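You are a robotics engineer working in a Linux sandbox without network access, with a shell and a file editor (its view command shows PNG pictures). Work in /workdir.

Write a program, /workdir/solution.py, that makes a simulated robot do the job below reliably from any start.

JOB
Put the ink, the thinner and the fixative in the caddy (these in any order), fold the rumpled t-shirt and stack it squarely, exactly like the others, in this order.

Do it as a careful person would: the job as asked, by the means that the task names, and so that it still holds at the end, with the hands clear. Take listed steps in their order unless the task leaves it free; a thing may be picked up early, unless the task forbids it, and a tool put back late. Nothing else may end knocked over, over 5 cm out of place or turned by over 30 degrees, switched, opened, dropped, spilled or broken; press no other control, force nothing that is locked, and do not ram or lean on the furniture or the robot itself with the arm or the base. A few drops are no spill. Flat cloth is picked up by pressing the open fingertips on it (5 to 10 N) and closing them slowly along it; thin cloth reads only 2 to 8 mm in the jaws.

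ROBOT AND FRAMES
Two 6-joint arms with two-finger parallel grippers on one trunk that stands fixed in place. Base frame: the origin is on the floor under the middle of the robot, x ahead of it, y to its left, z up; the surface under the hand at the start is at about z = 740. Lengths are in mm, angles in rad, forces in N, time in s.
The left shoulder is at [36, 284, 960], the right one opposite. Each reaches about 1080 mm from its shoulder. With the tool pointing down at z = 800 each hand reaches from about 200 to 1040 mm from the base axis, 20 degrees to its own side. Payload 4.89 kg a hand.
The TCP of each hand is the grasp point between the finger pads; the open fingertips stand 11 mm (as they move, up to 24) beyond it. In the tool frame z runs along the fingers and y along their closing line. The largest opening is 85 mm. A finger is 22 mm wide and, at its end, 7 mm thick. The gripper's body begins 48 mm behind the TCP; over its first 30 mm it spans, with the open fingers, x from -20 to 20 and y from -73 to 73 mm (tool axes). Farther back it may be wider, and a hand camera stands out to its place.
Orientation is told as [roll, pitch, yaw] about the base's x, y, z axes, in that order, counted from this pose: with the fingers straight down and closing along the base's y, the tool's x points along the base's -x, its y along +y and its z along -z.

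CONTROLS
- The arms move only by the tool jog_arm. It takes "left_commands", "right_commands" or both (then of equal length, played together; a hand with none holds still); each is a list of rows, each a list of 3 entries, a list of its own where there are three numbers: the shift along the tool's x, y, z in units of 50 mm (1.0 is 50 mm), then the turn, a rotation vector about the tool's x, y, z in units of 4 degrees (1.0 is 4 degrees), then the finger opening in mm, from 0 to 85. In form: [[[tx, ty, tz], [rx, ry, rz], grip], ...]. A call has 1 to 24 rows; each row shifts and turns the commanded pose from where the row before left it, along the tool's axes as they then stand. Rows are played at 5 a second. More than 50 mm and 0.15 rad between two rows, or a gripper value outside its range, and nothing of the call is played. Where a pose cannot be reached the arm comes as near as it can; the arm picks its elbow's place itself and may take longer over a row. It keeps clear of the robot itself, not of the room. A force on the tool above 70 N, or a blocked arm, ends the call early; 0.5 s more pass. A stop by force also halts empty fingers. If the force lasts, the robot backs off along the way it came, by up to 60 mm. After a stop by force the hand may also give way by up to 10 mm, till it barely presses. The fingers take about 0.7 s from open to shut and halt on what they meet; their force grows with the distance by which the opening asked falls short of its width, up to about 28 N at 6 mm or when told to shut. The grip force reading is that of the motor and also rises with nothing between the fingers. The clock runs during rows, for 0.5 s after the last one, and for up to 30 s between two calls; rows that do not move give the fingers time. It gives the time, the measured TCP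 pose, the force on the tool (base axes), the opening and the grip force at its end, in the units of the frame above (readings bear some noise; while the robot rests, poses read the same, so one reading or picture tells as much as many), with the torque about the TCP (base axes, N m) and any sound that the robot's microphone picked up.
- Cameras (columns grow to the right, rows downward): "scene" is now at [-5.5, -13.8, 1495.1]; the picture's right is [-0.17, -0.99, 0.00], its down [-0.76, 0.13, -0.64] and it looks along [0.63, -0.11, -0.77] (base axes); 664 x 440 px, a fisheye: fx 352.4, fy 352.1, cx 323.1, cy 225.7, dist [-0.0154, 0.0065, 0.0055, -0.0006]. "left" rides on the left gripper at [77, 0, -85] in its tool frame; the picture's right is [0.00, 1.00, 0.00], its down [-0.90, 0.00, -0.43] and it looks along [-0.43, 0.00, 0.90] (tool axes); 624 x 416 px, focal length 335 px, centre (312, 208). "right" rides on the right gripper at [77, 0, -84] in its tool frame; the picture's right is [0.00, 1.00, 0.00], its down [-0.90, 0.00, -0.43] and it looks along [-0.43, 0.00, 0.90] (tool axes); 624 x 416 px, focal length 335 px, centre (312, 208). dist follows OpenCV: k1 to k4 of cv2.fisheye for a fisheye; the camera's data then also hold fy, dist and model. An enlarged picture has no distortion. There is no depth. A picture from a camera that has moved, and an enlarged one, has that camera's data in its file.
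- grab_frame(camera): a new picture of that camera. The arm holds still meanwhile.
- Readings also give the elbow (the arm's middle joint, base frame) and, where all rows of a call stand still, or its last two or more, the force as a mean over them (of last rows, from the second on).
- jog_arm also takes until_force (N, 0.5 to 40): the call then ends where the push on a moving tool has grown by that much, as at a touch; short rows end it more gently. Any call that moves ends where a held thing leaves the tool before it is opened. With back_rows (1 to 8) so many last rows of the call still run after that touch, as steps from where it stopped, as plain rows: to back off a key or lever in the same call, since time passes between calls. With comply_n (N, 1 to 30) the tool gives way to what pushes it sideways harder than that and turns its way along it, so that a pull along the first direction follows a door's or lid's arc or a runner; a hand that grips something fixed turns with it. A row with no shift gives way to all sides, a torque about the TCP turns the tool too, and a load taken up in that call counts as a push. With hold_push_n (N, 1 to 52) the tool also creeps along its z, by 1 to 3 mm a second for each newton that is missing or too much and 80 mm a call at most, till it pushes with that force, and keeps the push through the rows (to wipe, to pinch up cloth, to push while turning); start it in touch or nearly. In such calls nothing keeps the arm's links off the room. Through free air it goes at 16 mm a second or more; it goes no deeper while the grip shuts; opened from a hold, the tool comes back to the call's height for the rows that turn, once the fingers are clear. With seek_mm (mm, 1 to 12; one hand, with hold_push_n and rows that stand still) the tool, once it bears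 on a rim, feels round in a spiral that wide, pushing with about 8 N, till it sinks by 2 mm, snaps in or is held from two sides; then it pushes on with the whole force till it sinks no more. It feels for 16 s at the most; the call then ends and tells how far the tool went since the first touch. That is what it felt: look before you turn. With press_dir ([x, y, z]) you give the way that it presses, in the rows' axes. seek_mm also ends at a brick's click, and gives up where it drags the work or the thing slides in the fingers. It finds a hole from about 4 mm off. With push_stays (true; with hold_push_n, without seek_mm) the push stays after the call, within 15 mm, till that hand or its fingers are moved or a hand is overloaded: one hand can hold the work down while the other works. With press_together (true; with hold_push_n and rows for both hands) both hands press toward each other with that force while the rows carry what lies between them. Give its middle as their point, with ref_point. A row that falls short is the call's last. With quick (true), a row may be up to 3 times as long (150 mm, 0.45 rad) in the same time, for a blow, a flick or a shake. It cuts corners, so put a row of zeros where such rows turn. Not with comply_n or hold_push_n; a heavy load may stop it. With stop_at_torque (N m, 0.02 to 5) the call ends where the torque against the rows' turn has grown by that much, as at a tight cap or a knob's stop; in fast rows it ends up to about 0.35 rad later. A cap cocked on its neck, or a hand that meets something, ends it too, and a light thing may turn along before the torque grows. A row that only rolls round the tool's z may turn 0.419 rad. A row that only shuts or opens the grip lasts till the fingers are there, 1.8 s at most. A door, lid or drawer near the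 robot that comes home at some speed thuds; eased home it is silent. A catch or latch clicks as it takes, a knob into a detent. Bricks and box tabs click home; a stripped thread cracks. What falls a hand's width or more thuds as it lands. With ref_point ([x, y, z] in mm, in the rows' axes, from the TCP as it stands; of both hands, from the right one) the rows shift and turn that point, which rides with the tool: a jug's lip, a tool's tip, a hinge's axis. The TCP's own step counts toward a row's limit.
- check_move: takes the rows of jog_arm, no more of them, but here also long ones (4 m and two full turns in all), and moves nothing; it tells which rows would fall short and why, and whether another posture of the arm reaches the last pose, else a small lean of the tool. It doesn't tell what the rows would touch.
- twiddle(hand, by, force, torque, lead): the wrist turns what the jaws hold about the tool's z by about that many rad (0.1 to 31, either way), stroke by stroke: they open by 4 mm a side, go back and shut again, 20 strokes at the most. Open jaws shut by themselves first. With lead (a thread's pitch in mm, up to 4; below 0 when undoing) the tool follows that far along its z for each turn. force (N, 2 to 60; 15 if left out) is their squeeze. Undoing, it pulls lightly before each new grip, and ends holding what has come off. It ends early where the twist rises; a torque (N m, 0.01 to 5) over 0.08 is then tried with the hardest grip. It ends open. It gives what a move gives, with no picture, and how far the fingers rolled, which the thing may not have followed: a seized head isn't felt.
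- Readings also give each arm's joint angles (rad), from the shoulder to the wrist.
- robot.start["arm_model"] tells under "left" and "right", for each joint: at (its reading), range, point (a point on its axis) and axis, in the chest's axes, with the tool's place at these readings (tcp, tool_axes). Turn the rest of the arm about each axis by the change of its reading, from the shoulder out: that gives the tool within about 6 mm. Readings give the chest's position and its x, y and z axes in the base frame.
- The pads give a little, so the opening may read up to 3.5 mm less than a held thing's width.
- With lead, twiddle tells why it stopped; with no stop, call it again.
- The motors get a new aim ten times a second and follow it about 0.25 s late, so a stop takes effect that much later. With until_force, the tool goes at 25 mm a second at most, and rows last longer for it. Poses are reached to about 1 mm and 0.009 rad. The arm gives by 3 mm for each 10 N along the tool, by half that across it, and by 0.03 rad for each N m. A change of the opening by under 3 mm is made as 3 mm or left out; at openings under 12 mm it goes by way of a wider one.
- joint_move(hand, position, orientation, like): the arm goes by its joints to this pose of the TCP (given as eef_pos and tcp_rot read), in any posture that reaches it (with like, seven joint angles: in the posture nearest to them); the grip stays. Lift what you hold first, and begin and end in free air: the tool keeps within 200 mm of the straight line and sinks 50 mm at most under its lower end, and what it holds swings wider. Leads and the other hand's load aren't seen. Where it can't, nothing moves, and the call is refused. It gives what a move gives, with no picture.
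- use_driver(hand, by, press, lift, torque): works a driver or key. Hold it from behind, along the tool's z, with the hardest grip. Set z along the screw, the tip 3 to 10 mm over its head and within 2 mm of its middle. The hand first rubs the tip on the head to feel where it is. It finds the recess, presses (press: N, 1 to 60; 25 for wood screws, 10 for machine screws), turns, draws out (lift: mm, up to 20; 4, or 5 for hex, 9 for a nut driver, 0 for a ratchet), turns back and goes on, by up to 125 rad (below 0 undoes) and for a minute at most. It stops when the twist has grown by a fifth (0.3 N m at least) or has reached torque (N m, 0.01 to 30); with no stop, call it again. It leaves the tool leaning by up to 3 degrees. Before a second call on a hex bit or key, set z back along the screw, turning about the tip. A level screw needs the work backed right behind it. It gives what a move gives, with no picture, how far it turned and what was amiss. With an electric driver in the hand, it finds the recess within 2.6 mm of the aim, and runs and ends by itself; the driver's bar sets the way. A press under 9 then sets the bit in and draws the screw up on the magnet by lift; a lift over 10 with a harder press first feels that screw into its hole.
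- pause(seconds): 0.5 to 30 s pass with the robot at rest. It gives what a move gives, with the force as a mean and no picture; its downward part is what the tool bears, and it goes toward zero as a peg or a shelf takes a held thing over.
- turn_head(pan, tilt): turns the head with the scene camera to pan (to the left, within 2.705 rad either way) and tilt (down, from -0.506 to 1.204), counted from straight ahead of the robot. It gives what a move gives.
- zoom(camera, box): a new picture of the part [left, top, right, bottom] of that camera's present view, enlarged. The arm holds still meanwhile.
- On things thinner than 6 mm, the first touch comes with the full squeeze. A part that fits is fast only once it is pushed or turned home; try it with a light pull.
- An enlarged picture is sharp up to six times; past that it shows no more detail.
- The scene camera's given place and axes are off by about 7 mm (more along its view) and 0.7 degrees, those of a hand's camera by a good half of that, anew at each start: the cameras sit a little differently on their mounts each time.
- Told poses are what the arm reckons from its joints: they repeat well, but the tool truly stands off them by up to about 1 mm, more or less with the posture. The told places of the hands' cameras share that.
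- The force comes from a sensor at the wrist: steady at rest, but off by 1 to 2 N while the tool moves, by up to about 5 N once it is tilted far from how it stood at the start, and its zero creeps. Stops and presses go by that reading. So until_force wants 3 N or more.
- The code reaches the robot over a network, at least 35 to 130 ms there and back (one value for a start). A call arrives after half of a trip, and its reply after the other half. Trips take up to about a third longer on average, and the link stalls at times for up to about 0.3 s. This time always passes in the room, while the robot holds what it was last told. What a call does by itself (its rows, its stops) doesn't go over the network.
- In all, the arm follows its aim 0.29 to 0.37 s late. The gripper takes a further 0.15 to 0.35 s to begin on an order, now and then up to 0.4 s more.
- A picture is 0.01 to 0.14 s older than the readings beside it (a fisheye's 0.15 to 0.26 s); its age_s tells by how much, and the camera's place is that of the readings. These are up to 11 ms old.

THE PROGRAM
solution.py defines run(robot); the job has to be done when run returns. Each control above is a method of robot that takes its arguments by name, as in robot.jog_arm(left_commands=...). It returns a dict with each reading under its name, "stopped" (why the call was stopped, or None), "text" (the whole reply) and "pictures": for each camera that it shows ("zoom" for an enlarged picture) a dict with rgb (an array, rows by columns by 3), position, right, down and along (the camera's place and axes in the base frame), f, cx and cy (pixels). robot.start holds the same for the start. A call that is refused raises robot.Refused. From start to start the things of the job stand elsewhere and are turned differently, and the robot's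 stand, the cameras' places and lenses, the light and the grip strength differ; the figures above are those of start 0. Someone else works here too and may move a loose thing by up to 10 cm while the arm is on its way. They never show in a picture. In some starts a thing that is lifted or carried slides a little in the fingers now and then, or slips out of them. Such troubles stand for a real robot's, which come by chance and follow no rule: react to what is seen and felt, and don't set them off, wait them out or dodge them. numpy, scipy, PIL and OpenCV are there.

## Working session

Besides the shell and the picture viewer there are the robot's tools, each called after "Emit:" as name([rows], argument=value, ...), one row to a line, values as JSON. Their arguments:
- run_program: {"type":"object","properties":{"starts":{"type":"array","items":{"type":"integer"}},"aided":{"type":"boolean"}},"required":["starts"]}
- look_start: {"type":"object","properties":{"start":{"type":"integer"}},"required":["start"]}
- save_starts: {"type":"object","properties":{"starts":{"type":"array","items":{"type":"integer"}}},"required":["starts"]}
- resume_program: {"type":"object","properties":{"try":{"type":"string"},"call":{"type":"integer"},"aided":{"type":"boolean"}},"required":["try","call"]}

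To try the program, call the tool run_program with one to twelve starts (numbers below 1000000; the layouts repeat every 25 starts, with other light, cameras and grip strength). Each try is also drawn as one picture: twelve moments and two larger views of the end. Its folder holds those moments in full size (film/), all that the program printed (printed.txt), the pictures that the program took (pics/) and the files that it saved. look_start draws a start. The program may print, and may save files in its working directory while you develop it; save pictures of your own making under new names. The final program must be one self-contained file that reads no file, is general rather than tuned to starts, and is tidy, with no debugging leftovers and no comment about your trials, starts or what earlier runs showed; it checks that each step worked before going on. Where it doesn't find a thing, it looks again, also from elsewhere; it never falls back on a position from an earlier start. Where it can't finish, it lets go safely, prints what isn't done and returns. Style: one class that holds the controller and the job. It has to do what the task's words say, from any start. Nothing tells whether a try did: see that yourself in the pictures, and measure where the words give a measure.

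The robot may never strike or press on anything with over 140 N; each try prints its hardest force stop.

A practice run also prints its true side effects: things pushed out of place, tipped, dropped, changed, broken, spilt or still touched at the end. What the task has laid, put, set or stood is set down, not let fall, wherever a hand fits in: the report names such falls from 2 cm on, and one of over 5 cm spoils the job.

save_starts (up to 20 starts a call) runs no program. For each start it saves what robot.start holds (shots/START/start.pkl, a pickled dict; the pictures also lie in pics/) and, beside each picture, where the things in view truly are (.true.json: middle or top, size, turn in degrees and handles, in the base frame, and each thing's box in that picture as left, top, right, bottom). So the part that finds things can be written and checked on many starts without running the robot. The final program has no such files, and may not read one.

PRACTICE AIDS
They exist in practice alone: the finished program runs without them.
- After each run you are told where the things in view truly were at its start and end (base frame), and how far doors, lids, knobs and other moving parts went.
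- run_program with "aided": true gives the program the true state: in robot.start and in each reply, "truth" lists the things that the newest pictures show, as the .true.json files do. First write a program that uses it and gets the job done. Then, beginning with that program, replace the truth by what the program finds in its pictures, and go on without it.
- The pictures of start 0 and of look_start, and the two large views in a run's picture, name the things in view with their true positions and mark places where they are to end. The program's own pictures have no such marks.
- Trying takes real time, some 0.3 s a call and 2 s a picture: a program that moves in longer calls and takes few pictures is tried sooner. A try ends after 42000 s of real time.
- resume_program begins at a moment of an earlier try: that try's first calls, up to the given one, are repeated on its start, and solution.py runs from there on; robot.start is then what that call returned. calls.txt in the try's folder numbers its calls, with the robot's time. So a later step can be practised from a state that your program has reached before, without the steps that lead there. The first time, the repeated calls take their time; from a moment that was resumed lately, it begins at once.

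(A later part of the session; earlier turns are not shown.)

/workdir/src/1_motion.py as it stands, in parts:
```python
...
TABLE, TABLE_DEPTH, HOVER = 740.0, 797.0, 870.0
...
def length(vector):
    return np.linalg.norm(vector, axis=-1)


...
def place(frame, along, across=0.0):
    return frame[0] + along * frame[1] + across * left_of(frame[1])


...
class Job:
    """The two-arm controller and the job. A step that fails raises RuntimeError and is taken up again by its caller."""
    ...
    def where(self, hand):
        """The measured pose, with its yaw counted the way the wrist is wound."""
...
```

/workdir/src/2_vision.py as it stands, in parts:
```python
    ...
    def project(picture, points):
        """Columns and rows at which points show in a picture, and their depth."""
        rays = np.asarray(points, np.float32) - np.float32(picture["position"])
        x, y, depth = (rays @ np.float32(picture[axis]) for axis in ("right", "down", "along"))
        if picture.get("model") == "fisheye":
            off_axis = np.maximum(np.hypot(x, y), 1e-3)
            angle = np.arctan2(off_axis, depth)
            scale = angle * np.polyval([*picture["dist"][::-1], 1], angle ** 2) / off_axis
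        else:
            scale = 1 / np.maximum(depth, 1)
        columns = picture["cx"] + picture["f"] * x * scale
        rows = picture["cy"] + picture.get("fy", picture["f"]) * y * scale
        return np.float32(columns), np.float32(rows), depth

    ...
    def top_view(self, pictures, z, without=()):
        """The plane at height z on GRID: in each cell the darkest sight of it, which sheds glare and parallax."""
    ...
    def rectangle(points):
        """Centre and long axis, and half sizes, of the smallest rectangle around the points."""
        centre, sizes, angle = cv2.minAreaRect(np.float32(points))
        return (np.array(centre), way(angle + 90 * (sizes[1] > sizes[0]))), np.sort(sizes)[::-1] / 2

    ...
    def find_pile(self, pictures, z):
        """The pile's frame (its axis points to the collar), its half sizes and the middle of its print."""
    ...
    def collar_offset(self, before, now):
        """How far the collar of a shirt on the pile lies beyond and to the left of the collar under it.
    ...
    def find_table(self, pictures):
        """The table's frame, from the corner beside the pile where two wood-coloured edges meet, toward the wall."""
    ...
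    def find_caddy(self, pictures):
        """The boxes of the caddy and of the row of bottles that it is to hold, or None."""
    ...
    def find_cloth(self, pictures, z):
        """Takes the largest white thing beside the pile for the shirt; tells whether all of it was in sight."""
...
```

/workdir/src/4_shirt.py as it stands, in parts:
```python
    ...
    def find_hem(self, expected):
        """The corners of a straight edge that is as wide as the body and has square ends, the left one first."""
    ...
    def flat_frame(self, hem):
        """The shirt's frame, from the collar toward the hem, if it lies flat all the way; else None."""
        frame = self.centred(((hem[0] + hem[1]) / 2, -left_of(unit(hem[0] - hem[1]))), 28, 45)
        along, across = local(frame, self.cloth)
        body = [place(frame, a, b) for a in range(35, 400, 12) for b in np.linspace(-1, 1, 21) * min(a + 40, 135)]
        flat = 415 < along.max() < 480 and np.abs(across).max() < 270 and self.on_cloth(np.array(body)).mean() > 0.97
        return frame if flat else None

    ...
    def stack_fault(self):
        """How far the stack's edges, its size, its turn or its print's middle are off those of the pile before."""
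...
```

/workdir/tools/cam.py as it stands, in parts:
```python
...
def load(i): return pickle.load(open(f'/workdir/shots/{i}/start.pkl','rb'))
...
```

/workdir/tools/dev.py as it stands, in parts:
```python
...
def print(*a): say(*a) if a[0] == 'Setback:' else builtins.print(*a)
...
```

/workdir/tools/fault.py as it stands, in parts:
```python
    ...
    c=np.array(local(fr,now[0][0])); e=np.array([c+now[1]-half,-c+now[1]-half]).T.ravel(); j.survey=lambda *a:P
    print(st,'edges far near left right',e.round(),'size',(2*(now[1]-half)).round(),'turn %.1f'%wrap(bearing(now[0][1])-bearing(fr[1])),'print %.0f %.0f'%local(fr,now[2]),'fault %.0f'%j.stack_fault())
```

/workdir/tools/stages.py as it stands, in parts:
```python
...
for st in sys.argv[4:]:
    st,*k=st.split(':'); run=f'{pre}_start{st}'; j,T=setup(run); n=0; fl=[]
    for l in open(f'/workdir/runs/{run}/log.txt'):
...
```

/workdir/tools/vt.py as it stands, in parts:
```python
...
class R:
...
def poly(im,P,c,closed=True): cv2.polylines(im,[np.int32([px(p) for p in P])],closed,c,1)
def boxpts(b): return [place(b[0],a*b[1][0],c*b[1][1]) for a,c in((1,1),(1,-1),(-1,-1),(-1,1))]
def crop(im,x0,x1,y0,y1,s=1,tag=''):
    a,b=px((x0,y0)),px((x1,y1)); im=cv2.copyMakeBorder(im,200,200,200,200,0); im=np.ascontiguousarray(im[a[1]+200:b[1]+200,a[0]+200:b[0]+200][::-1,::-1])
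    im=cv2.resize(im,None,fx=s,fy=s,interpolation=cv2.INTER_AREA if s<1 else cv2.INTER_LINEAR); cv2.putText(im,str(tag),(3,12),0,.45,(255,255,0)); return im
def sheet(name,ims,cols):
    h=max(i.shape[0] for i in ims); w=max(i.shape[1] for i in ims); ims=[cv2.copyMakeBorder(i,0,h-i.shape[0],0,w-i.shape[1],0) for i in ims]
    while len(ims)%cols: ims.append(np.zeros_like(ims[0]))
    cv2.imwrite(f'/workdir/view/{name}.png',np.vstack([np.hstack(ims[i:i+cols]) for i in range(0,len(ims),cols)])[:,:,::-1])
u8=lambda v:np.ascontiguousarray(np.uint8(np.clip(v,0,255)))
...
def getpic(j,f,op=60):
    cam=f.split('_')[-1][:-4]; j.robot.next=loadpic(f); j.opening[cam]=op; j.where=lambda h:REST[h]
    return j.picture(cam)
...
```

```bash
cd /workdir && cat > tools/nolog.py <<'E'
"""helpers for runs without log.txt"""
exec(open('/workdir/tools/vt.py').read())
def pics(run):
    F=[f for f in sorted(glob.glob(f'/workdir/runs/{run}/pics/*.png')) if '/000_' not in f]
    C=[l.split() for l in open(f'/workdir/runs/{run}/calls.txt') if 'grab_frame' in l]
    assert len(F)==len(C),(len(F),len(C))
    return [(int(c[0]),float(c[1]),f.split('_')[-1][:-4],f) for c,f in zip(C,F)]
def groups(run):
    G=[]
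    for n,t,cam,f in pics(run):
        z=json.load(open(f[:-4]+'.json'))['position'][2]
        kind='scene' if cam=='scene' else 'wide' if z>1175 else 'caddy' if z>1120 else 'bottle'
        if G and kind=='wide'==G[-1]['kind'] and n-G[-1]['n']<=2 and cam==G[-1]['cam'] and t-G[-1]['t']<3.6: G[-1]['f'].append(f); G[-1].update(n=n,t=t)
        else: G.append(dict(n=n,t=t,cam=cam,kind=kind,f=[f]))
    return G
def setup2(run):
    st=int(run.split('start')[1]); j=Job(R(load(st%25))); G=groups(run); p=[getpic(j,G[0]['f'][0])]; pile=j.find_pile(p,TABLE+35)
    j.boxes['pile']=pile[0],pile[1]+8,TABLE+45; j.find_table(p); j.boxes.update(j.find_caddy(p))
    for i,g in enumerate(G):
        if g['kind']=='caddy':
            c=j.find_caddy([getpic(j,g['f'][0])]); c and j.boxes.update(c)
        if g['kind']=='wide' and len(g['f'])==2:
            P=[getpic(j,f) for f in g['f']]; j.pile=pile=j.find_pile(P,777); j.boxes['pile']=pile[0],pile[1]+8,TABLE+45; j.find_table(P); return j,G,i
E
cat > tools/story.py <<'E'
"""story.py RUN OUT [from_t] [cols] [scale]: every look at the shirt"""
import sys; exec(open('/workdir/tools/nolog.py').read())
run,out=sys.argv[1:3]; t0=float(sys.argv[3]) if len(sys.argv)>3 else 0; j,G,k=setup2(run); ims=[]
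for g in G[k+1:]:
    if g['t']<t0 or g['kind'] not in('wide','scene'): continue
    P=[getpic(j,f) for f in g['f']]; ok=j.find_cloth(P,746); v=j.top_view(P,746)[0]; im=u8(v*200/np.percentile(v[v.max(2)>0],96))
    for b in j.boxes.values(): poly(im,boxpts(b),(255,128,0))
    tag='%d %ds %s'%(g['n'],g['t'],g['kind'][0])
    if j.cloth_centre is not None:
        poly(im,j.outline,(0,255,0)); hem=j.find_hem(None)
        try: fr=hem and j.flat_frame(hem)
        except RuntimeError: fr=None
        if hem: poly(im,hem,(255,0,0),False)
        tag+=' %s%s%s p%d'%('' if ok else '?','H' if hem else '','F' if fr else '',j.print_area)
    ims.append(crop(im,230,1200,-350,720,float(sys.argv[5]) if len(sys.argv)>5 else .62,tag))
sheet(out,ims,int(sys.argv[4]) if len(sys.argv)>4 else 6)
E
cat > tools/ends2.py <<'E'
"""ends2.py PRE OUT starts: pile before / last hand view / last head view"""
import sys; exec(open('/workdir/tools/nolog.py').read())
pre,out=sys.argv[1:3]; ims=[]
def fine(j,P,fr,z,s=1.0):
    a,b=np.arange(165,-165,-s),np.arange(150,-150,-s)
    Q=place(fr,a[:,None,None],b[None,:,None]); Q=np.dstack([Q,np.full(Q.shape[:2],z)]); im=np.zeros(Q.shape,np.float32); best=np.full(Q.shape[:2],1e9)
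    for p in P:
        c,r,_=j.project(p,Q); ok=cv2.remap(p['free'],c,r,cv2.INTER_NEAREST)>0; ok|=p.get('model')=='fisheye'; d=np.where(ok,length(Q[...,:2]-p['position'][:2]),1e9); t=d<best; im[t]=cv2.remap(np.float32(p['rgb']),c,r,cv2.INTER_CUBIC)[t]; best=np.minimum(best,d)
    im=u8(im*215/np.percentile(im,95)); cv2.rectangle(im,(int((150-94.5)/s),int((165-114.5)/s)),(int((150+94.5)/s),int((165+114.5)/s)),(0,255,0)); return im
for st in sys.argv[3:]:
    run=f'{pre}_start{st}'; j,G,k=setup2(run); fr=j.pile[0]
    W=[i for i,g in enumerate(G) if g['kind']=='wide' and len(g['f'])==2 and length(np.array(json.load(open(g['f'][1][:-4]+'.json'))['position'][:2])-fr[0])<120]; i=W[-1]
    P=[getpic(j,f) for f in G[i]['f']]; j.survey=lambda *a:P; fault=j.stack_fault()
    held=[g for g in G[W[-2]:i] if g['kind']=='scene']; off=[j.collar_offset(getpic(j,held[0]['f'][0]),getpic(j,g['f'][0])) for g in held[1:]]
    print(st,'t',G[i]['t'],'fault %.0f'%fault,'offsets',[o and tuple(np.round(o).astype(int).tolist()) for o in off])
    last=[g for g in G[i:] if g['kind']=='scene']
    for im in (fine(j,P,fr,798),fine(j,[getpic(j,(last or held)[0]['f'][0])],fr,798)): cv2.putText(im,st,(3,14),0,.5,(255,255,0)); ims.append(im)
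sheet(out,ims,6)
E
export OMP_NUM_THREADS=1; (python3 tools/ends2.py 019 e19 229 232 234 236 239 241 243 245 247 248; python3 tools/story.py 019_start238 st238) & (python3 tools/story.py 019_start227 st227; python3 tools/story.py 019_start245 st245; python3 tools/story.py 019_start234 st234); wait
```

```text
229 t 317.7 fault 11 offsets [(-6, -10)]
232 t 335.5 fault 17 offsets [None]
234 t 622.7 fault 13 offsets [(-20, 9), (0, 10)]
236 t 326.1 fault 8 offsets [(7, -9)]
239 t 318.0 fault 8 offsets [(-14, -4), (2, -3)]
241 t 402.7 fault 10 offsets [(-7, -16), (-3, -1)]
243 t 335.1 fault 12 offsets [(-25, -1), (-10, 4), (1, 1)]
245 t 692.7 fault 25 offsets [(-12, -15), (-2, 0)]
247 t 395.6 fault 18 offsets [(-9, -13), (0, -4)]
248 t 377.2 fault 10 offsets [(6, 13), (-4, 7)]
```

```bash
cd /workdir; ls view | tail -30; ls runs | tail -20; wc -l src/*
```

```text
e18.png
e19.png
f18.png
h.png
held.png
m.png
s.png
s1.png
s18e.png
s18h.png
s2.png
s3.png
s4.png
s5.png
s6.png
sd18.png
sheet_a.png
sheet_b.png
sheet_c.png
st227.png
st234.png
st238.png
st245.png
sun.png
t1.png
t2.png
t3.png
t4.png
tops.png
tops2.png
018_start219
018_start221
019_start227
019_start229
019_start232
019_start234
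019_start236
019_start238
019_start239
019_start241
019_start243
019_start245
019_start247
019_start248
sol_011.py
sol_014.py
sol_016.py
sol_017.py
sol_018.py
sol_019.py
  322 src/1_motion.py
  262 src/2_vision.py
  176 src/3_bottles.py
  626 src/4_shirt.py
 1386 total
```

View /workdir/view/e19.png

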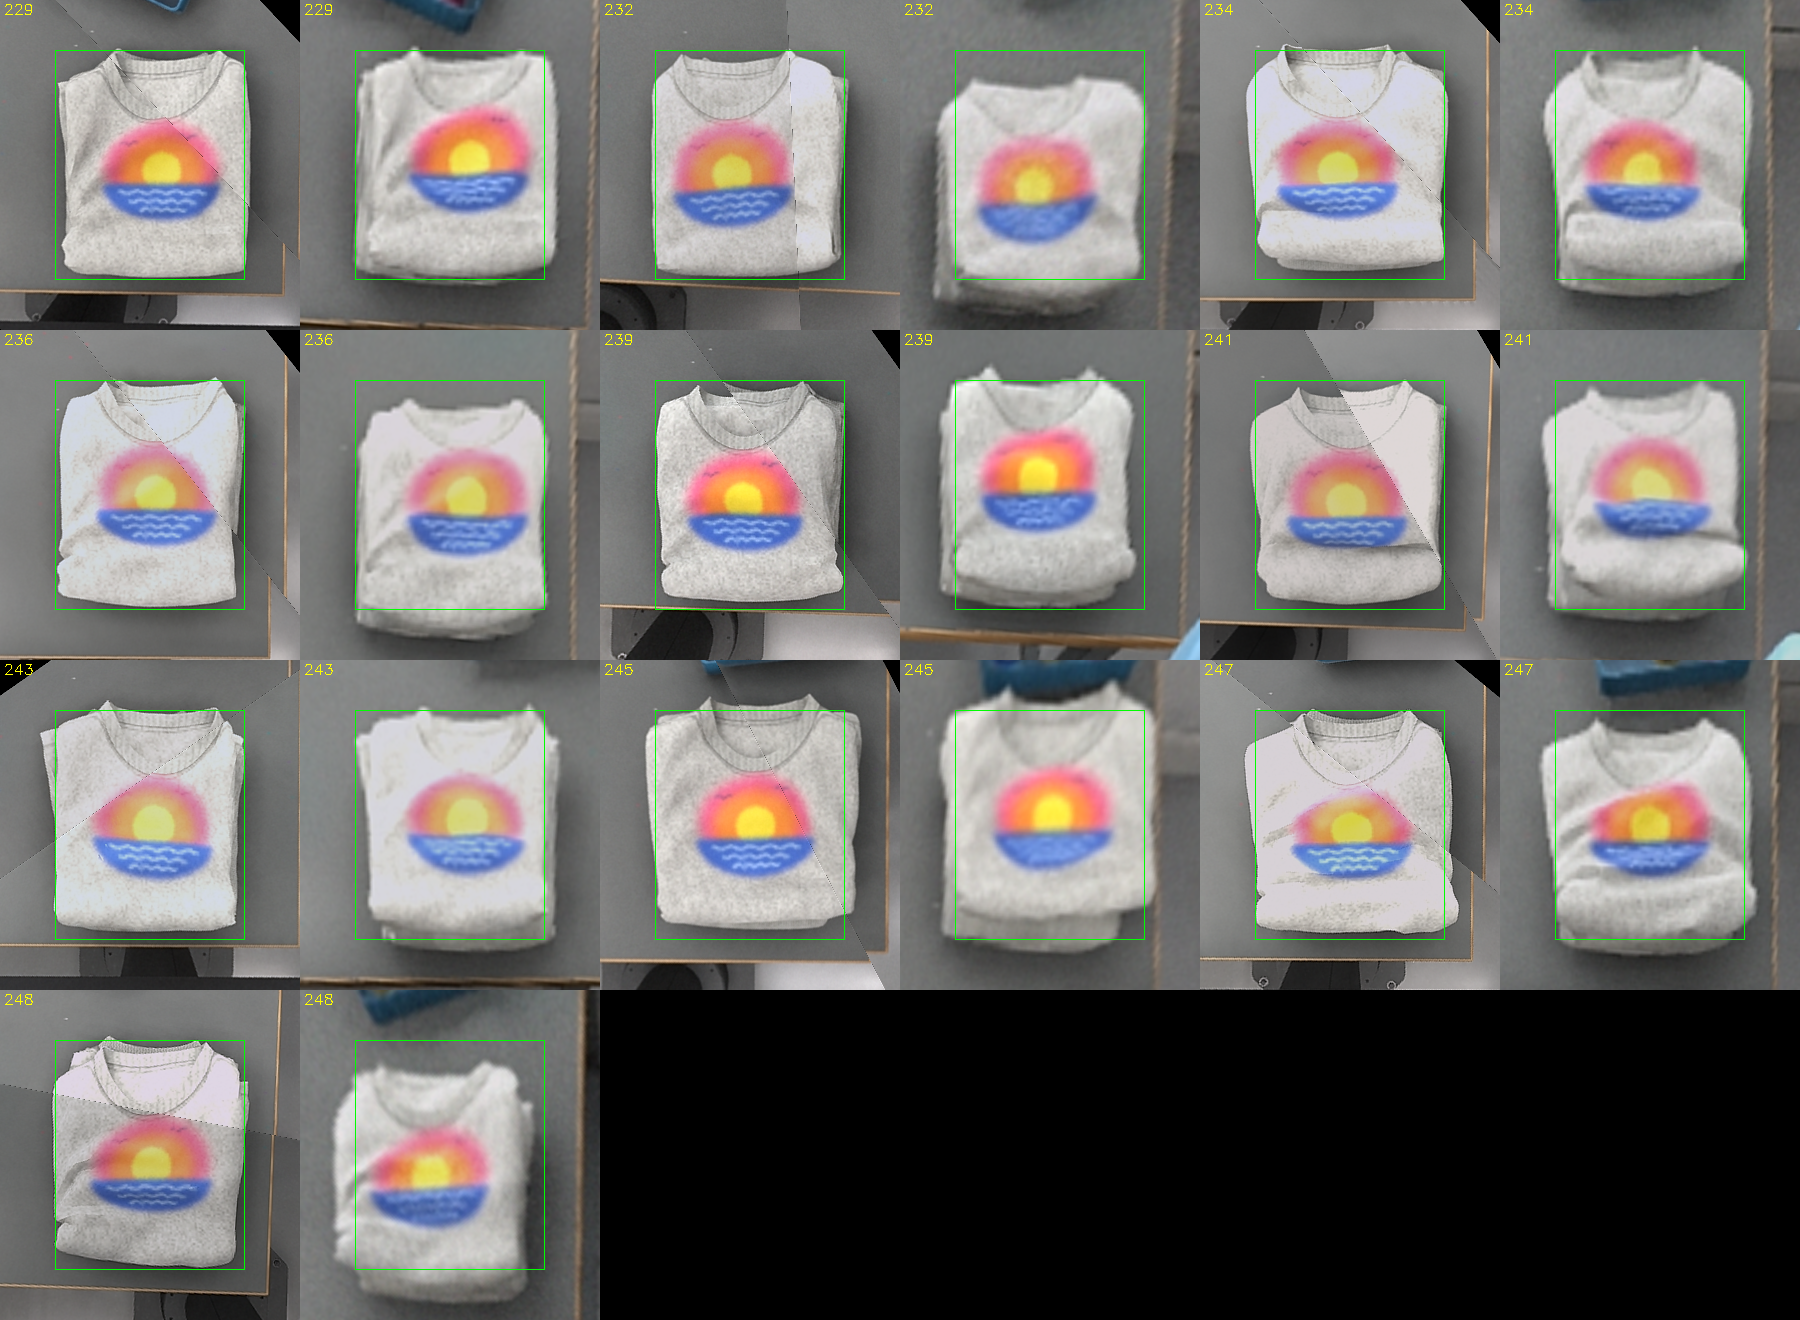

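View /workdir/view/st227.png

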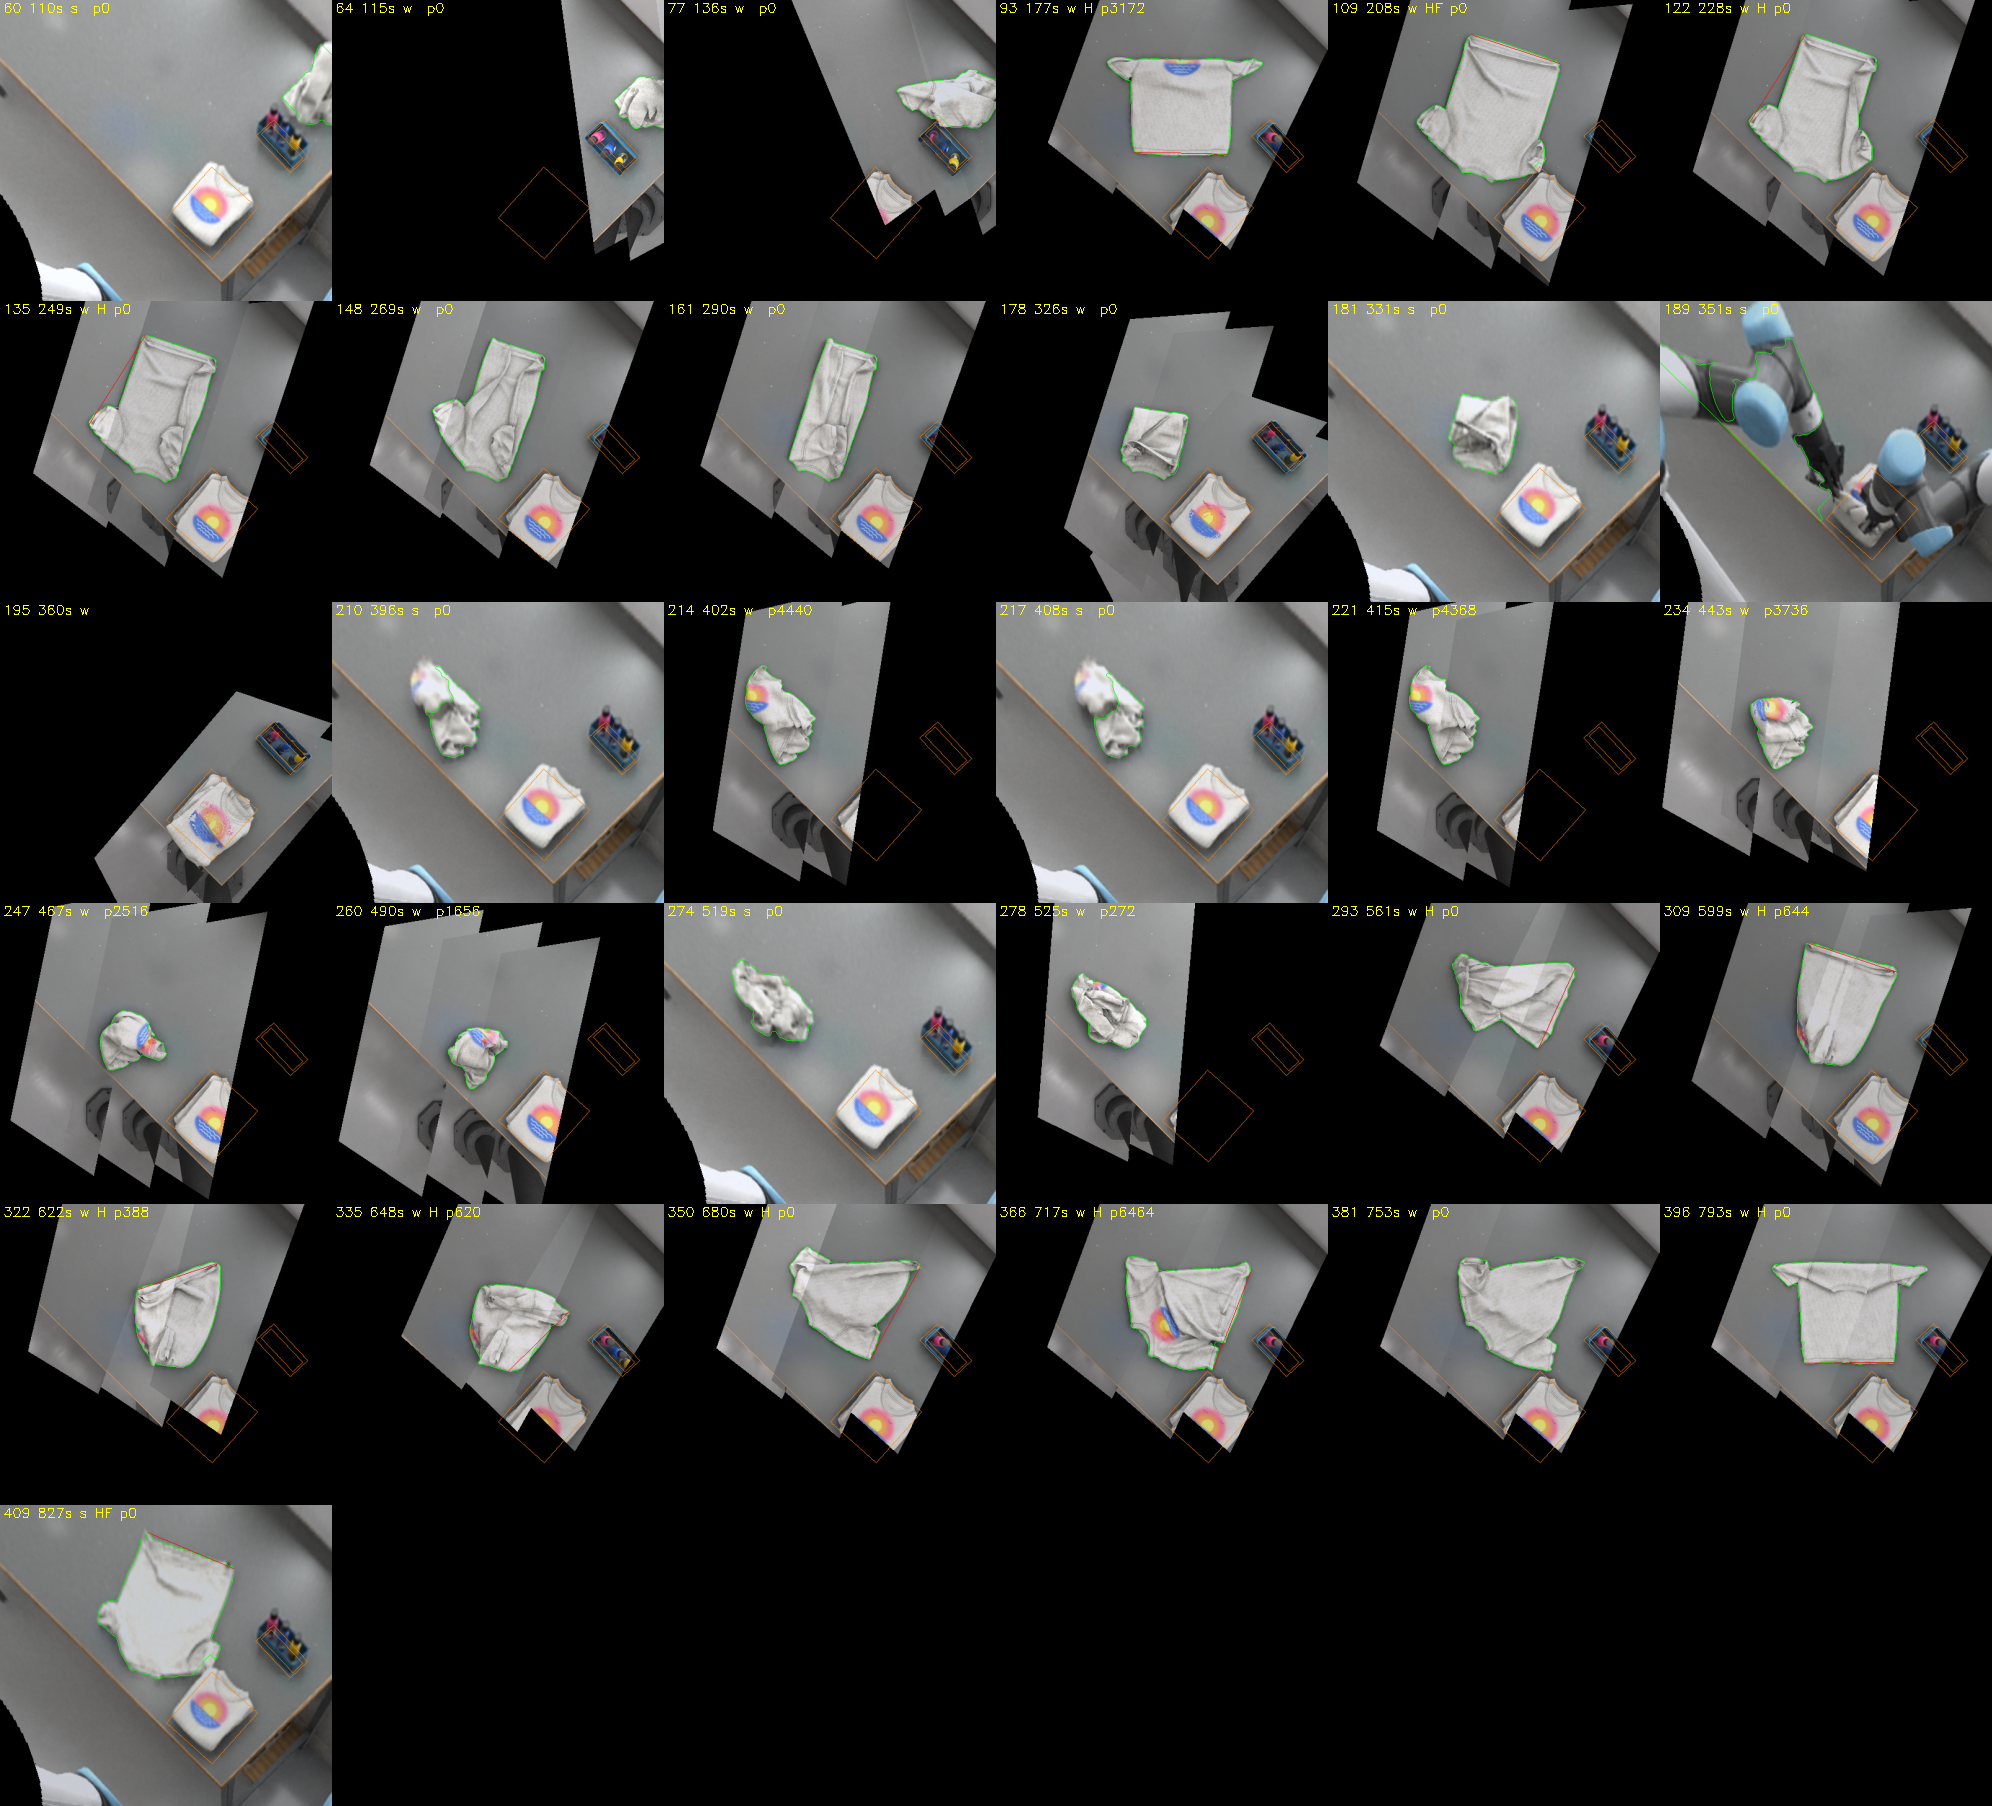

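```bash
cd /workdir; cat src/4_shirt.py | head -330
```

```text
    # ---------------------------------------------------------------- handling cloth

    def tracks(self, waypoints, splay, yaws=None):
        """Tracks through waypoints {hand: (x, y, z) and perhaps a lean}.

        Two hands turn with the line between them, and lean apart by the splay.
        """
        pair = len(waypoints[0]) == 2
        angles = np.unwrap([bearing(at["left"] - at["right"]) if pair else 0 for at in waypoints], period=360)
        yaws = yaws or dict.fromkeys(SIDE, angles[0])
        return {hand: [self.pose(at[hand], at[hand][2], yaws[hand] + angle - angles[0], 0,
                                 np.append(at[hand], [0, 0])[3:5] - pair * SIDE[hand] * splay * way(angle))
                       for at, angle in zip(waypoints, angles)] for hand in waypoints[0]}

    @staticmethod
    def abreast(centre, z, angle, span):
        """A waypoint with the hands a span apart; the left one is at this bearing from the right one."""
        return {hand: np.append(centre + side * span / 2 * way(angle), z) for hand, side in SIDE.items()}

    def swing(self, start, goal, span):
        """Waypoints from one (x, y, z, bearing) of the two hands to another, the span staying the same."""
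        stages = np.linspace(start, goal, int(abs(goal[3] - start[3]) / 20) + 2)[1:]
        return [self.abreast(stage[:2], stage[2], stage[3], span) for stage in stages]

    @staticmethod
    def arcs(starts, goals, end_height, roll=0.0, least_height=32):
        """Waypoints that turn a flap over, the fingers rolling with it by some degrees."""
        def on_arc(start, goal, angle):
            share = (1 - np.cos(angle)) / 2
            height = (end_height + roll / 5) * angle / np.pi + max(0.3 * length(goal - start), least_height) * np.sin(angle)
            return np.array([*start + share * (goal - start), TABLE + height, *share * roll * unit(start - goal)])

        return [{hand: on_arc(starts[hand], goals[hand], angle) for hand in starts}
                for angle in np.linspace(0, np.pi, 7)]

    def options(self, plans, splays=(0,), yaw=None):
        yaws = None if yaw is None else dict.fromkeys(SIDE, yaw)
        return [self.tracks(plan, splay, yaws) for splay in splays for plan in plans]

    def grasp(self, options, twists=(0, -40, 40, 90), opening=36, press=False, least_width=0.6):
        """Pinches the cloth at the start of the tracks that suit the hands best; gives the tracks from there."""
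        tracks = self.best_tracks(options, twists)
        empty = {hand: self.fit(hand, track[0]) for hand, track in tracks.items()}
        self.travel({hand: self.altered(self.backed(pose), opening=opening) for hand, pose in empty.items()})
        for attempt in range(3):
            self.pinch(empty, opening, press or attempt > 0)
            empty = {hand: pose + self.pose(7 * unit(self.cloth_centre - pose[:2]), 0, 0, 0)
                     for hand, pose in empty.items() if self.width(hand) <= max(least_width - attempt, 0.6)}
            if not empty:
                return {hand: track[1:] for hand, track in tracks.items()}
        raise RuntimeError("the pinch doesn't take")

    def pinch(self, poses, opening, press):
        """Sets the open fingertips on the cloth, shuts them along it and lifts a little."""
        def over(pose, height, gap):
            slopes = np.abs(self.axes(pose)[2, :2])
            return self.altered(pose, z=pose[2] + height + slopes @ [11, opening / 2], opening=gap)

        if any(self.opening[hand] != opening for hand in poses):
            self.fingers(poses, opening)
        if not self.move({hand: [over(pose, 30, opening), over(pose, 10 if press else 0, opening)]
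                          for hand, pose in poses.items()}):
            raise RuntimeError("the fingers met something on their way down")
        if press:
            self.fingers(poses, opening, rows=6, hold_push_n=7)
            self.fingers(poses, 0, hold_push_n=7)
        else:
            self.fingers(poses, 0)
        self.move({hand: [self.altered(self.where(hand), z=self.where(hand)[2] + 12)] for hand in poses})

    def holds(self, hand):
        return self.opening[hand] == 0 and self.width(hand) > 0.6

    def carry(self, tracks, step=45.0, needs_all=True):
        """Follows the tracks with the cloth; a stop is passed over as long as the hands that are needed still hold."""
        for _ in range(4):
            hand = next(iter(tracks))
            path = np.array([self.where(hand)] + list(tracks[hand]))[:, :3]
            arrived = self.move(tracks, step)
            if needs_all and not all(map(self.holds, tracks)):
                raise RuntimeError("the cloth slipped out")
            if arrived:
                return
            here = self.where(hand)[:3]
            leg = np.argmin(length(path[:-1] - here) + length(path[1:] - here) - length(np.diff(path, axis=0)))
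            tracks = {hand: track[leg:] for hand, track in tracks.items()}
        raise RuntimeError("an arm is blocked")

    def carry_on(self, waypoints):
        """Carries the cloth from where the hands are through further waypoints."""
        def room(tracks):
            bodies = [[self.body(hand, self.fit(hand, pose)) for pose in track[1:]] for hand, track in tracks.items()]
            return min(20, *map(self.headroom, sum(bodies, [])), *(map(self.gap, *bodies) if len(bodies) == 2 else ()))

        now = {hand: self.where(hand) for hand in waypoints[0]}
        waypoints = [{hand: pose[:3] for hand, pose in now.items()}] + waypoints
        yaws = {hand: pose[5] for hand, pose in now.items()}
        tracks = max((self.tracks(waypoints, splay, yaws) for splay in (0, 12, 24, -12)), key=room)
        self.carry({hand: track[1:] for hand, track in tracks.items()})

    def let_go(self, hands, opening=32):
        """Opens the fingers and draws them back."""
        self.fingers(hands, opening)
        self.move({hand: [self.backed(self.where(hand))] for hand in hands})

    def room_at(self, points):
        """How far points on the table are from its edges and from the things on it."""
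        depth, sideways = local(self.table, points)
        return np.min([depth, TABLE_DEPTH - 30 - depth, sideways - 20,
                       self.off_box(self.boxes["pile"], points), self.off_box(self.boxes["caddy"], points) - 15], axis=0)

    def work_place(self, outline, stages, angles):
        """The frame on the free table that takes a shape and suits the hands best for the work on it.

        The outline lists (along, half width) in rising order. A stage is the splays that it allows and the plans by
        which it can be done, with their waypoints given in the frame.
        """
        origins, axes = GRID[50:500:7, 200:800:7].reshape(-1, 2), way(np.array(angles, float))
        frames = origins[None], axes[:, None]
        stations, halves = np.transpose(outline)
        room_map, room = self.room_at(GRID), np.inf
        for along in np.union1d(stations, np.arange(stations[0], stations[-1], 50)):
            for across in np.interp(along, stations, halves) * np.linspace(-1, 1, 7):
                cells = np.int32((place(frames, along, across) - GRID[0, 0]) / CELL)
                room = np.minimum(room, room_map[tuple(np.clip(cells, 0, np.array(room_map.shape) - 1).T)].T)

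        def lean(plan):
            return np.max([self.lean_needed(hand, place(frames, along, across), z) * (1 if z < HOVER else 0.5)
                           for at in plan for hand, (along, across, z) in at.items()], axis=0)

        def hands_room(frame, splays, plans):
            plans = [[{hand: np.append(place(frame, *point[:2]), point[2]) for hand, point in at.items()}
                      for at in plan] for plan in plans]
            return self.choose(self.options(plans, splays, bearing(frame[1]) if len(plans[0][0]) == 1 else None))[1]

        leans = np.array([np.min([lean(plan) for plan in plans], axis=0) for _, plans in stages])
        cost = leans.max(0) + leans.mean(0) + np.interp(room, (-60, -10, 12, 60), (3000, 50, 7, 0))
        cost += 0.03 * np.abs(np.array(angles) - np.mean(angles))[:, None]
        cramp, tried = np.zeros_like(cost), {}
        while len(tried) < 120:
            angle, origin = np.unravel_index((cost + cramp).argmin(), cost.shape)
            if (angle, origin) in tried:
                break
            lack = 28 - min(28, *(hands_room((origins[origin], axes[angle]), *stage) for stage in stages))
            distance = length(origins - origins[origin]) + 250 * length(axes - axes[angle])[:, None]
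            cramp = np.maximum(cramp, 1.5 * (lack - 0.6 * distance))
            tried[angle, origin] = cost[angle, origin] + 1.5 * lack
        angle, origin = min(tried, key=tried.get)
        return origins[origin], axes[angle]

    @staticmethod
    def level(*places):
        """A plan with the hands side by side in a frame, from places (along, half span, height)."""
        return [{hand: (along, side * half, TABLE + height) for hand, side in SIDE.items()}
                for along, half, height in places]

    def fold_place(self, angles=range(-90, 31, 5)):
        """Where the shirt is to lie flat, from its collar toward its hem."""
        stages = [((0, 24), [self.level((-54, 145, 540), (428, 145, 7))]),
                  ((22, 30), [self.level((417, 62, 0), (62, 62, 27))])]
        for side, (along, start, goal) in itertools.product((1, -1), ((120, 208, -10), (430, 140, 43))):
            flap = (along, side * start, TABLE), (along, side * goal, TABLE + 20)
            stages.append(((0,), [[{hand: point} for point in flap] for hand in SIDE]))
        return self.work_place([(-25, 55), *SHIRT], stages, angles)

    def sleeves_place(self):
        """Where the shirt is laid by its sleeves: the frame between the hands as they let go."""
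        stages = [((0,), [self.level((-367, 235, 490), (0, 235, 7))]), ((0, 24), [self.level((-290, 145, 0))])]
        return self.work_place([(-340, 170), (-130, 170), (-80, 235), (20, 235)], stages, range(-70, 21, 10))

    @staticmethod
    def lay_profile(hang):
        """How far short of their goal and how high the hands are as they lay cloth that hangs this far."""
        return (hang + 42, TABLE + hang + 37), (hang + 30, TABLE + hang + 7), (45, TABLE + 22), (0, TABLE + 7)

    def spread(self, points, by_hem, fold_place):
        """Lifts the shirt by two points, pulls it taut and lays it down, dragging it flat.

        Held by the hem it is laid in the fold place, else where there is most room.
        Gives the frame of the lay (between the hands, the way they went) and where the hands let go.
        """
        centre, span = (points["left"] + points["right"]) / 2, length(points["left"] - points["right"])
        angle = 90 + wrap(bearing(points["left"] - points["right"]) - 90)
        lays = {True: ((place(fold_place, 428), fold_place[1]), 440), False: (self.sleeves_place(), 325)}
        frame, hang = lays[by_hem]
        top, turned = TABLE + (540 if by_hem else 490), np.clip(angle, 55, 120)
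        spots = centre + np.concatenate([radius * way(np.arange(0, 360, 15.0)) for radius in (90, 190)])
        cost = 0.2 * length(spots - place(frame, -hang))
        cost += np.maximum(130 - np.minimum(self.room_at(spots), self.room_at((centre + spots) / 2)), 0)
        for hand, side in SIDE.items():
            cost += self.lean_needed(hand, spots + side * span / 2 * way(turned), top)
            cost += np.maximum(local(self.table, spots + side * 270 * way(turned))[0] - TABLE_DEPTH + 130, 0)
        stage = [*spots[cost.argmin()], top, turned]
        lift = [self.abreast(centre, TABLE + height, angle, span) for height in (0, 110)]
        lift += self.swing([*centre, TABLE + 110, angle], stage, span)

        def laying(frame, hang, span):
            turned = bearing(frame[1]) + 90
            profile = self.lay_profile(hang)
            return (self.swing(stage, [*place(frame, -profile[0][0]), stage[2], turned], span)
                    + [self.abreast(place(frame, -short), z, turned, span) for short, z in profile])

        tracks = self.grasp(self.options([lift + laying(frame, hang, 290 if by_hem else 410)], (0, 12, 24)), (0, -40, 40))
        self.carry({hand: track[:len(lift) - 1] for hand, track in tracks.items()})
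        span = self.pull_taut(stage)
        frame, hang = lays[by_hem and span < 345]
        self.carry_on([self.abreast(np.array(stage[:2]), stage[2], stage[3], span)] + laying(frame, hang, span))
        ends = [self.where(hand)[:2] for hand in SIDE]
        self.let_go(SIDE)
        return frame, ends

    def pull_taut(self, stage):
        """Draws the hands apart till the cloth pulls; gives the span at which it is just slack."""
        goal = self.abreast(np.array(stage[:2]), stage[2], stage[3], 540)
        self.move({hand: [np.append(goal[hand], self.where(hand)[3:])] for hand in SIDE}, until_force=3)
        if not all(map(self.holds, SIDE)):
            raise RuntimeError("the cloth slipped out")
        return length(self.where("left")[:2] - self.where("right")[:2]) - 22

    def trail(self, hand):
        """Lays the shirt, which hangs from one hand, out on the free table, with an end toward each hand."""
        other = next(iter(SIDE.keys() - {hand}))
        path = [(-400, 0, TABLE + 540), (-30, 0, TABLE + 40), (0, 0, TABLE + 7)]
        ends = [[dict(zip(SIDE, pair))] for pair in itertools.permutations([(0, 0, TABLE), (-420, 0, TABLE)])]
        stages = [((0,), [[{hand: point} for point in path]]), ((0,), ends)]
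        frame = self.work_place([(-470, 110), (-260, 150), (30, 70)], stages, [*range(-135, -44, 15), *range(45, 136, 15)])
        self.move({other: [self.altered(self.where(other), z=max(self.where(other)[2], HOVER), opening=36)]})
        now = self.where(hand)
        self.travel({hand: self.altered(now, z=max(now[2], HOVER))})
        self.carry_on([{hand: np.append(now[:2], TABLE + 540)}]
                      + [{hand: np.append(place(frame, along), z)} for along, _, z in path])
        self.let_go([hand])

    def move_clear(self, point, z, yaw):
        """Takes the shirt at one point, with the hand that suits it, and trails it out."""
        plans = [[{hand: np.append(point, z)}] for hand in SIDE]
        self.trail(*self.grasp(self.options(plans, yaw=yaw), press=z > TABLE))

    def start_afresh(self):
        """Moves the shirt clear by the corner that is easiest to take; if it isn't on the table, it is on the pile."""
        if self.cloth_centre is None:
            return self.take_off_pile()
        corners = self.corners()
        lean = np.min([self.lean_needed(hand, corners, TABLE) for hand in SIDE], axis=0)
        ease = np.minimum(self.room_at(corners), 120) - 3 * lean + 0.2 * length(corners - self.cloth_centre)
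        outward = unit(corners[ease.argmax()] - self.cloth_centre)
        point = self.grip_point(-length(self.cloth - corners[ease.argmax()]), left_of(outward))
        self.move_clear(point, TABLE, bearing(outward))

    def fetch(self, point, needy):
        """Draws a corner of the shirt toward the hand that is to take it; gives its new place."""
        hand = min(SIDE, key=lambda hand: length(point - BASE[hand]))
        goals = point + 170 * way(np.arange(0, 360, 10.0))
        room = np.minimum(self.room_at(goals), self.room_at((goals + point) / 2))
        cost = length(goals - BASE[needy]) + 4 * np.maximum(70 - room, 0) + self.lean_needed(hand, goals, TABLE)
        goal = goals[cost.argmin()]
        options = self.options([self.arcs({hand: point}, {hand: goal}, 8)], yaw=bearing(point - self.cloth_centre))
        self.carry(self.grasp(options), 35)
        self.let_go([hand])
        return goal

    # ---------------------------------------------------------------- spreading the shirt

    def look_at_shirt(self, guess=None, offsets=WIDE, height=6):
        """Takes the shirt's outline from above, starting where it is thought to be."""
        for attempt in range(5):
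            if guess is None:
                self.find_cloth(self.overview(PANS[attempt % 3]), TABLE)
                if self.cloth_centre is None:
                    continue
                guess = 0.96 * self.cloth_centre
                offsets = NARROW if np.ptp(self.cloth, axis=0).max() < 340 and not attempt else WIDE
            if self.find_cloth(self.survey(guess, 450, offsets), TABLE + height):
                return
            guess, offsets = self.cloth_centre, WIDE
        raise RuntimeError("the t-shirt is not in sight")

    def grip_point(self, scores, closing):
        """The point of the cloth with the best score at which both fingertips come down on cloth."""
        crowded = np.maximum(55 - self.off_box(self.boxes["bottles"], self.cloth), 0)
        points = self.cloth[np.argsort(1.5 * crowded - scores)[:2500]]
        good = np.all([self.on_cloth(place((points, closing), along, across))
                       for along in (-14, 14) for across in (-7, 7)], axis=0)
        good &= np.min([self.off_box(box, points) for box in self.boxes.values()], axis=0) > 18
        if not good.any():
            raise RuntimeError("no place for a pinch")
        return points[good][:6].mean(0)

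    def grip_points(self, corners):
        """Places for a pinch at two corners of the outline, the fingers closing across the line between them."""
        closing = left_of(unit(corners[0] - corners[1]))
        return [self.grip_point(-length(self.cloth - corner), closing) for corner in corners]

    def corners(self):
        hull = cv2.convexHull(np.float32(self.outline))
        return np.float64(cv2.approxPolyDP(hull, 4, True)[:, 0])

    def find_hem(self, expected):
        """The corners of a straight edge that is as wide as the body and has square ends, the left one first."""
        best, best_fault = None, 1.0
        for first, second in itertools.permutations(self.corners(), 2):
            half = length(first - second) / 2
            frame = (first + second) / 2, -left_of(unit(first - second))
            along, across = local(frame, self.cloth)
            if not 128 < half < 172 or along.max() > 32:
                continue
            inside = place(frame, np.arange(-130, -14, 10)[:, None, None], np.linspace(-1, 1, 25)[:, None] * (half - 15))
            spill = ((along > -100) & (np.abs(across) > half + 25)).sum() * CELL ** 2
            fault = (1 - self.on_cloth(inside).mean()) / 0.15 + spill / 2500 + along.max() / 100 + abs(half - 155) / 100
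            if expected is not None:
                fault += 0.3 * (1 - frame[1] @ expected)
            if fault < best_fault:
                best, best_fault = [first, second], fault
        return best

    def edges(self, frame, along):
        """Where the cloth's right and left edges are at a station of the frame."""
        stations, across = local(frame, self.cloth)
        band = across[np.abs(stations - along) < 6]
        if not band.size:
            raise RuntimeError("the t-shirt isn't lying as it should")
        return np.array([band.min(), band.max()])

    def centred(self, frame, near, far):
        """The frame through the cloth's middle at two stations, one counted from each end, beginning at its start."""
        for _ in range(2):
            along = local(frame, self.cloth)[0]
            first, last = (place(frame, station, self.edges(frame, station).mean())
                           for station in (along.min() + near, along.max() - far))
            frame = first, unit(last - first)
```

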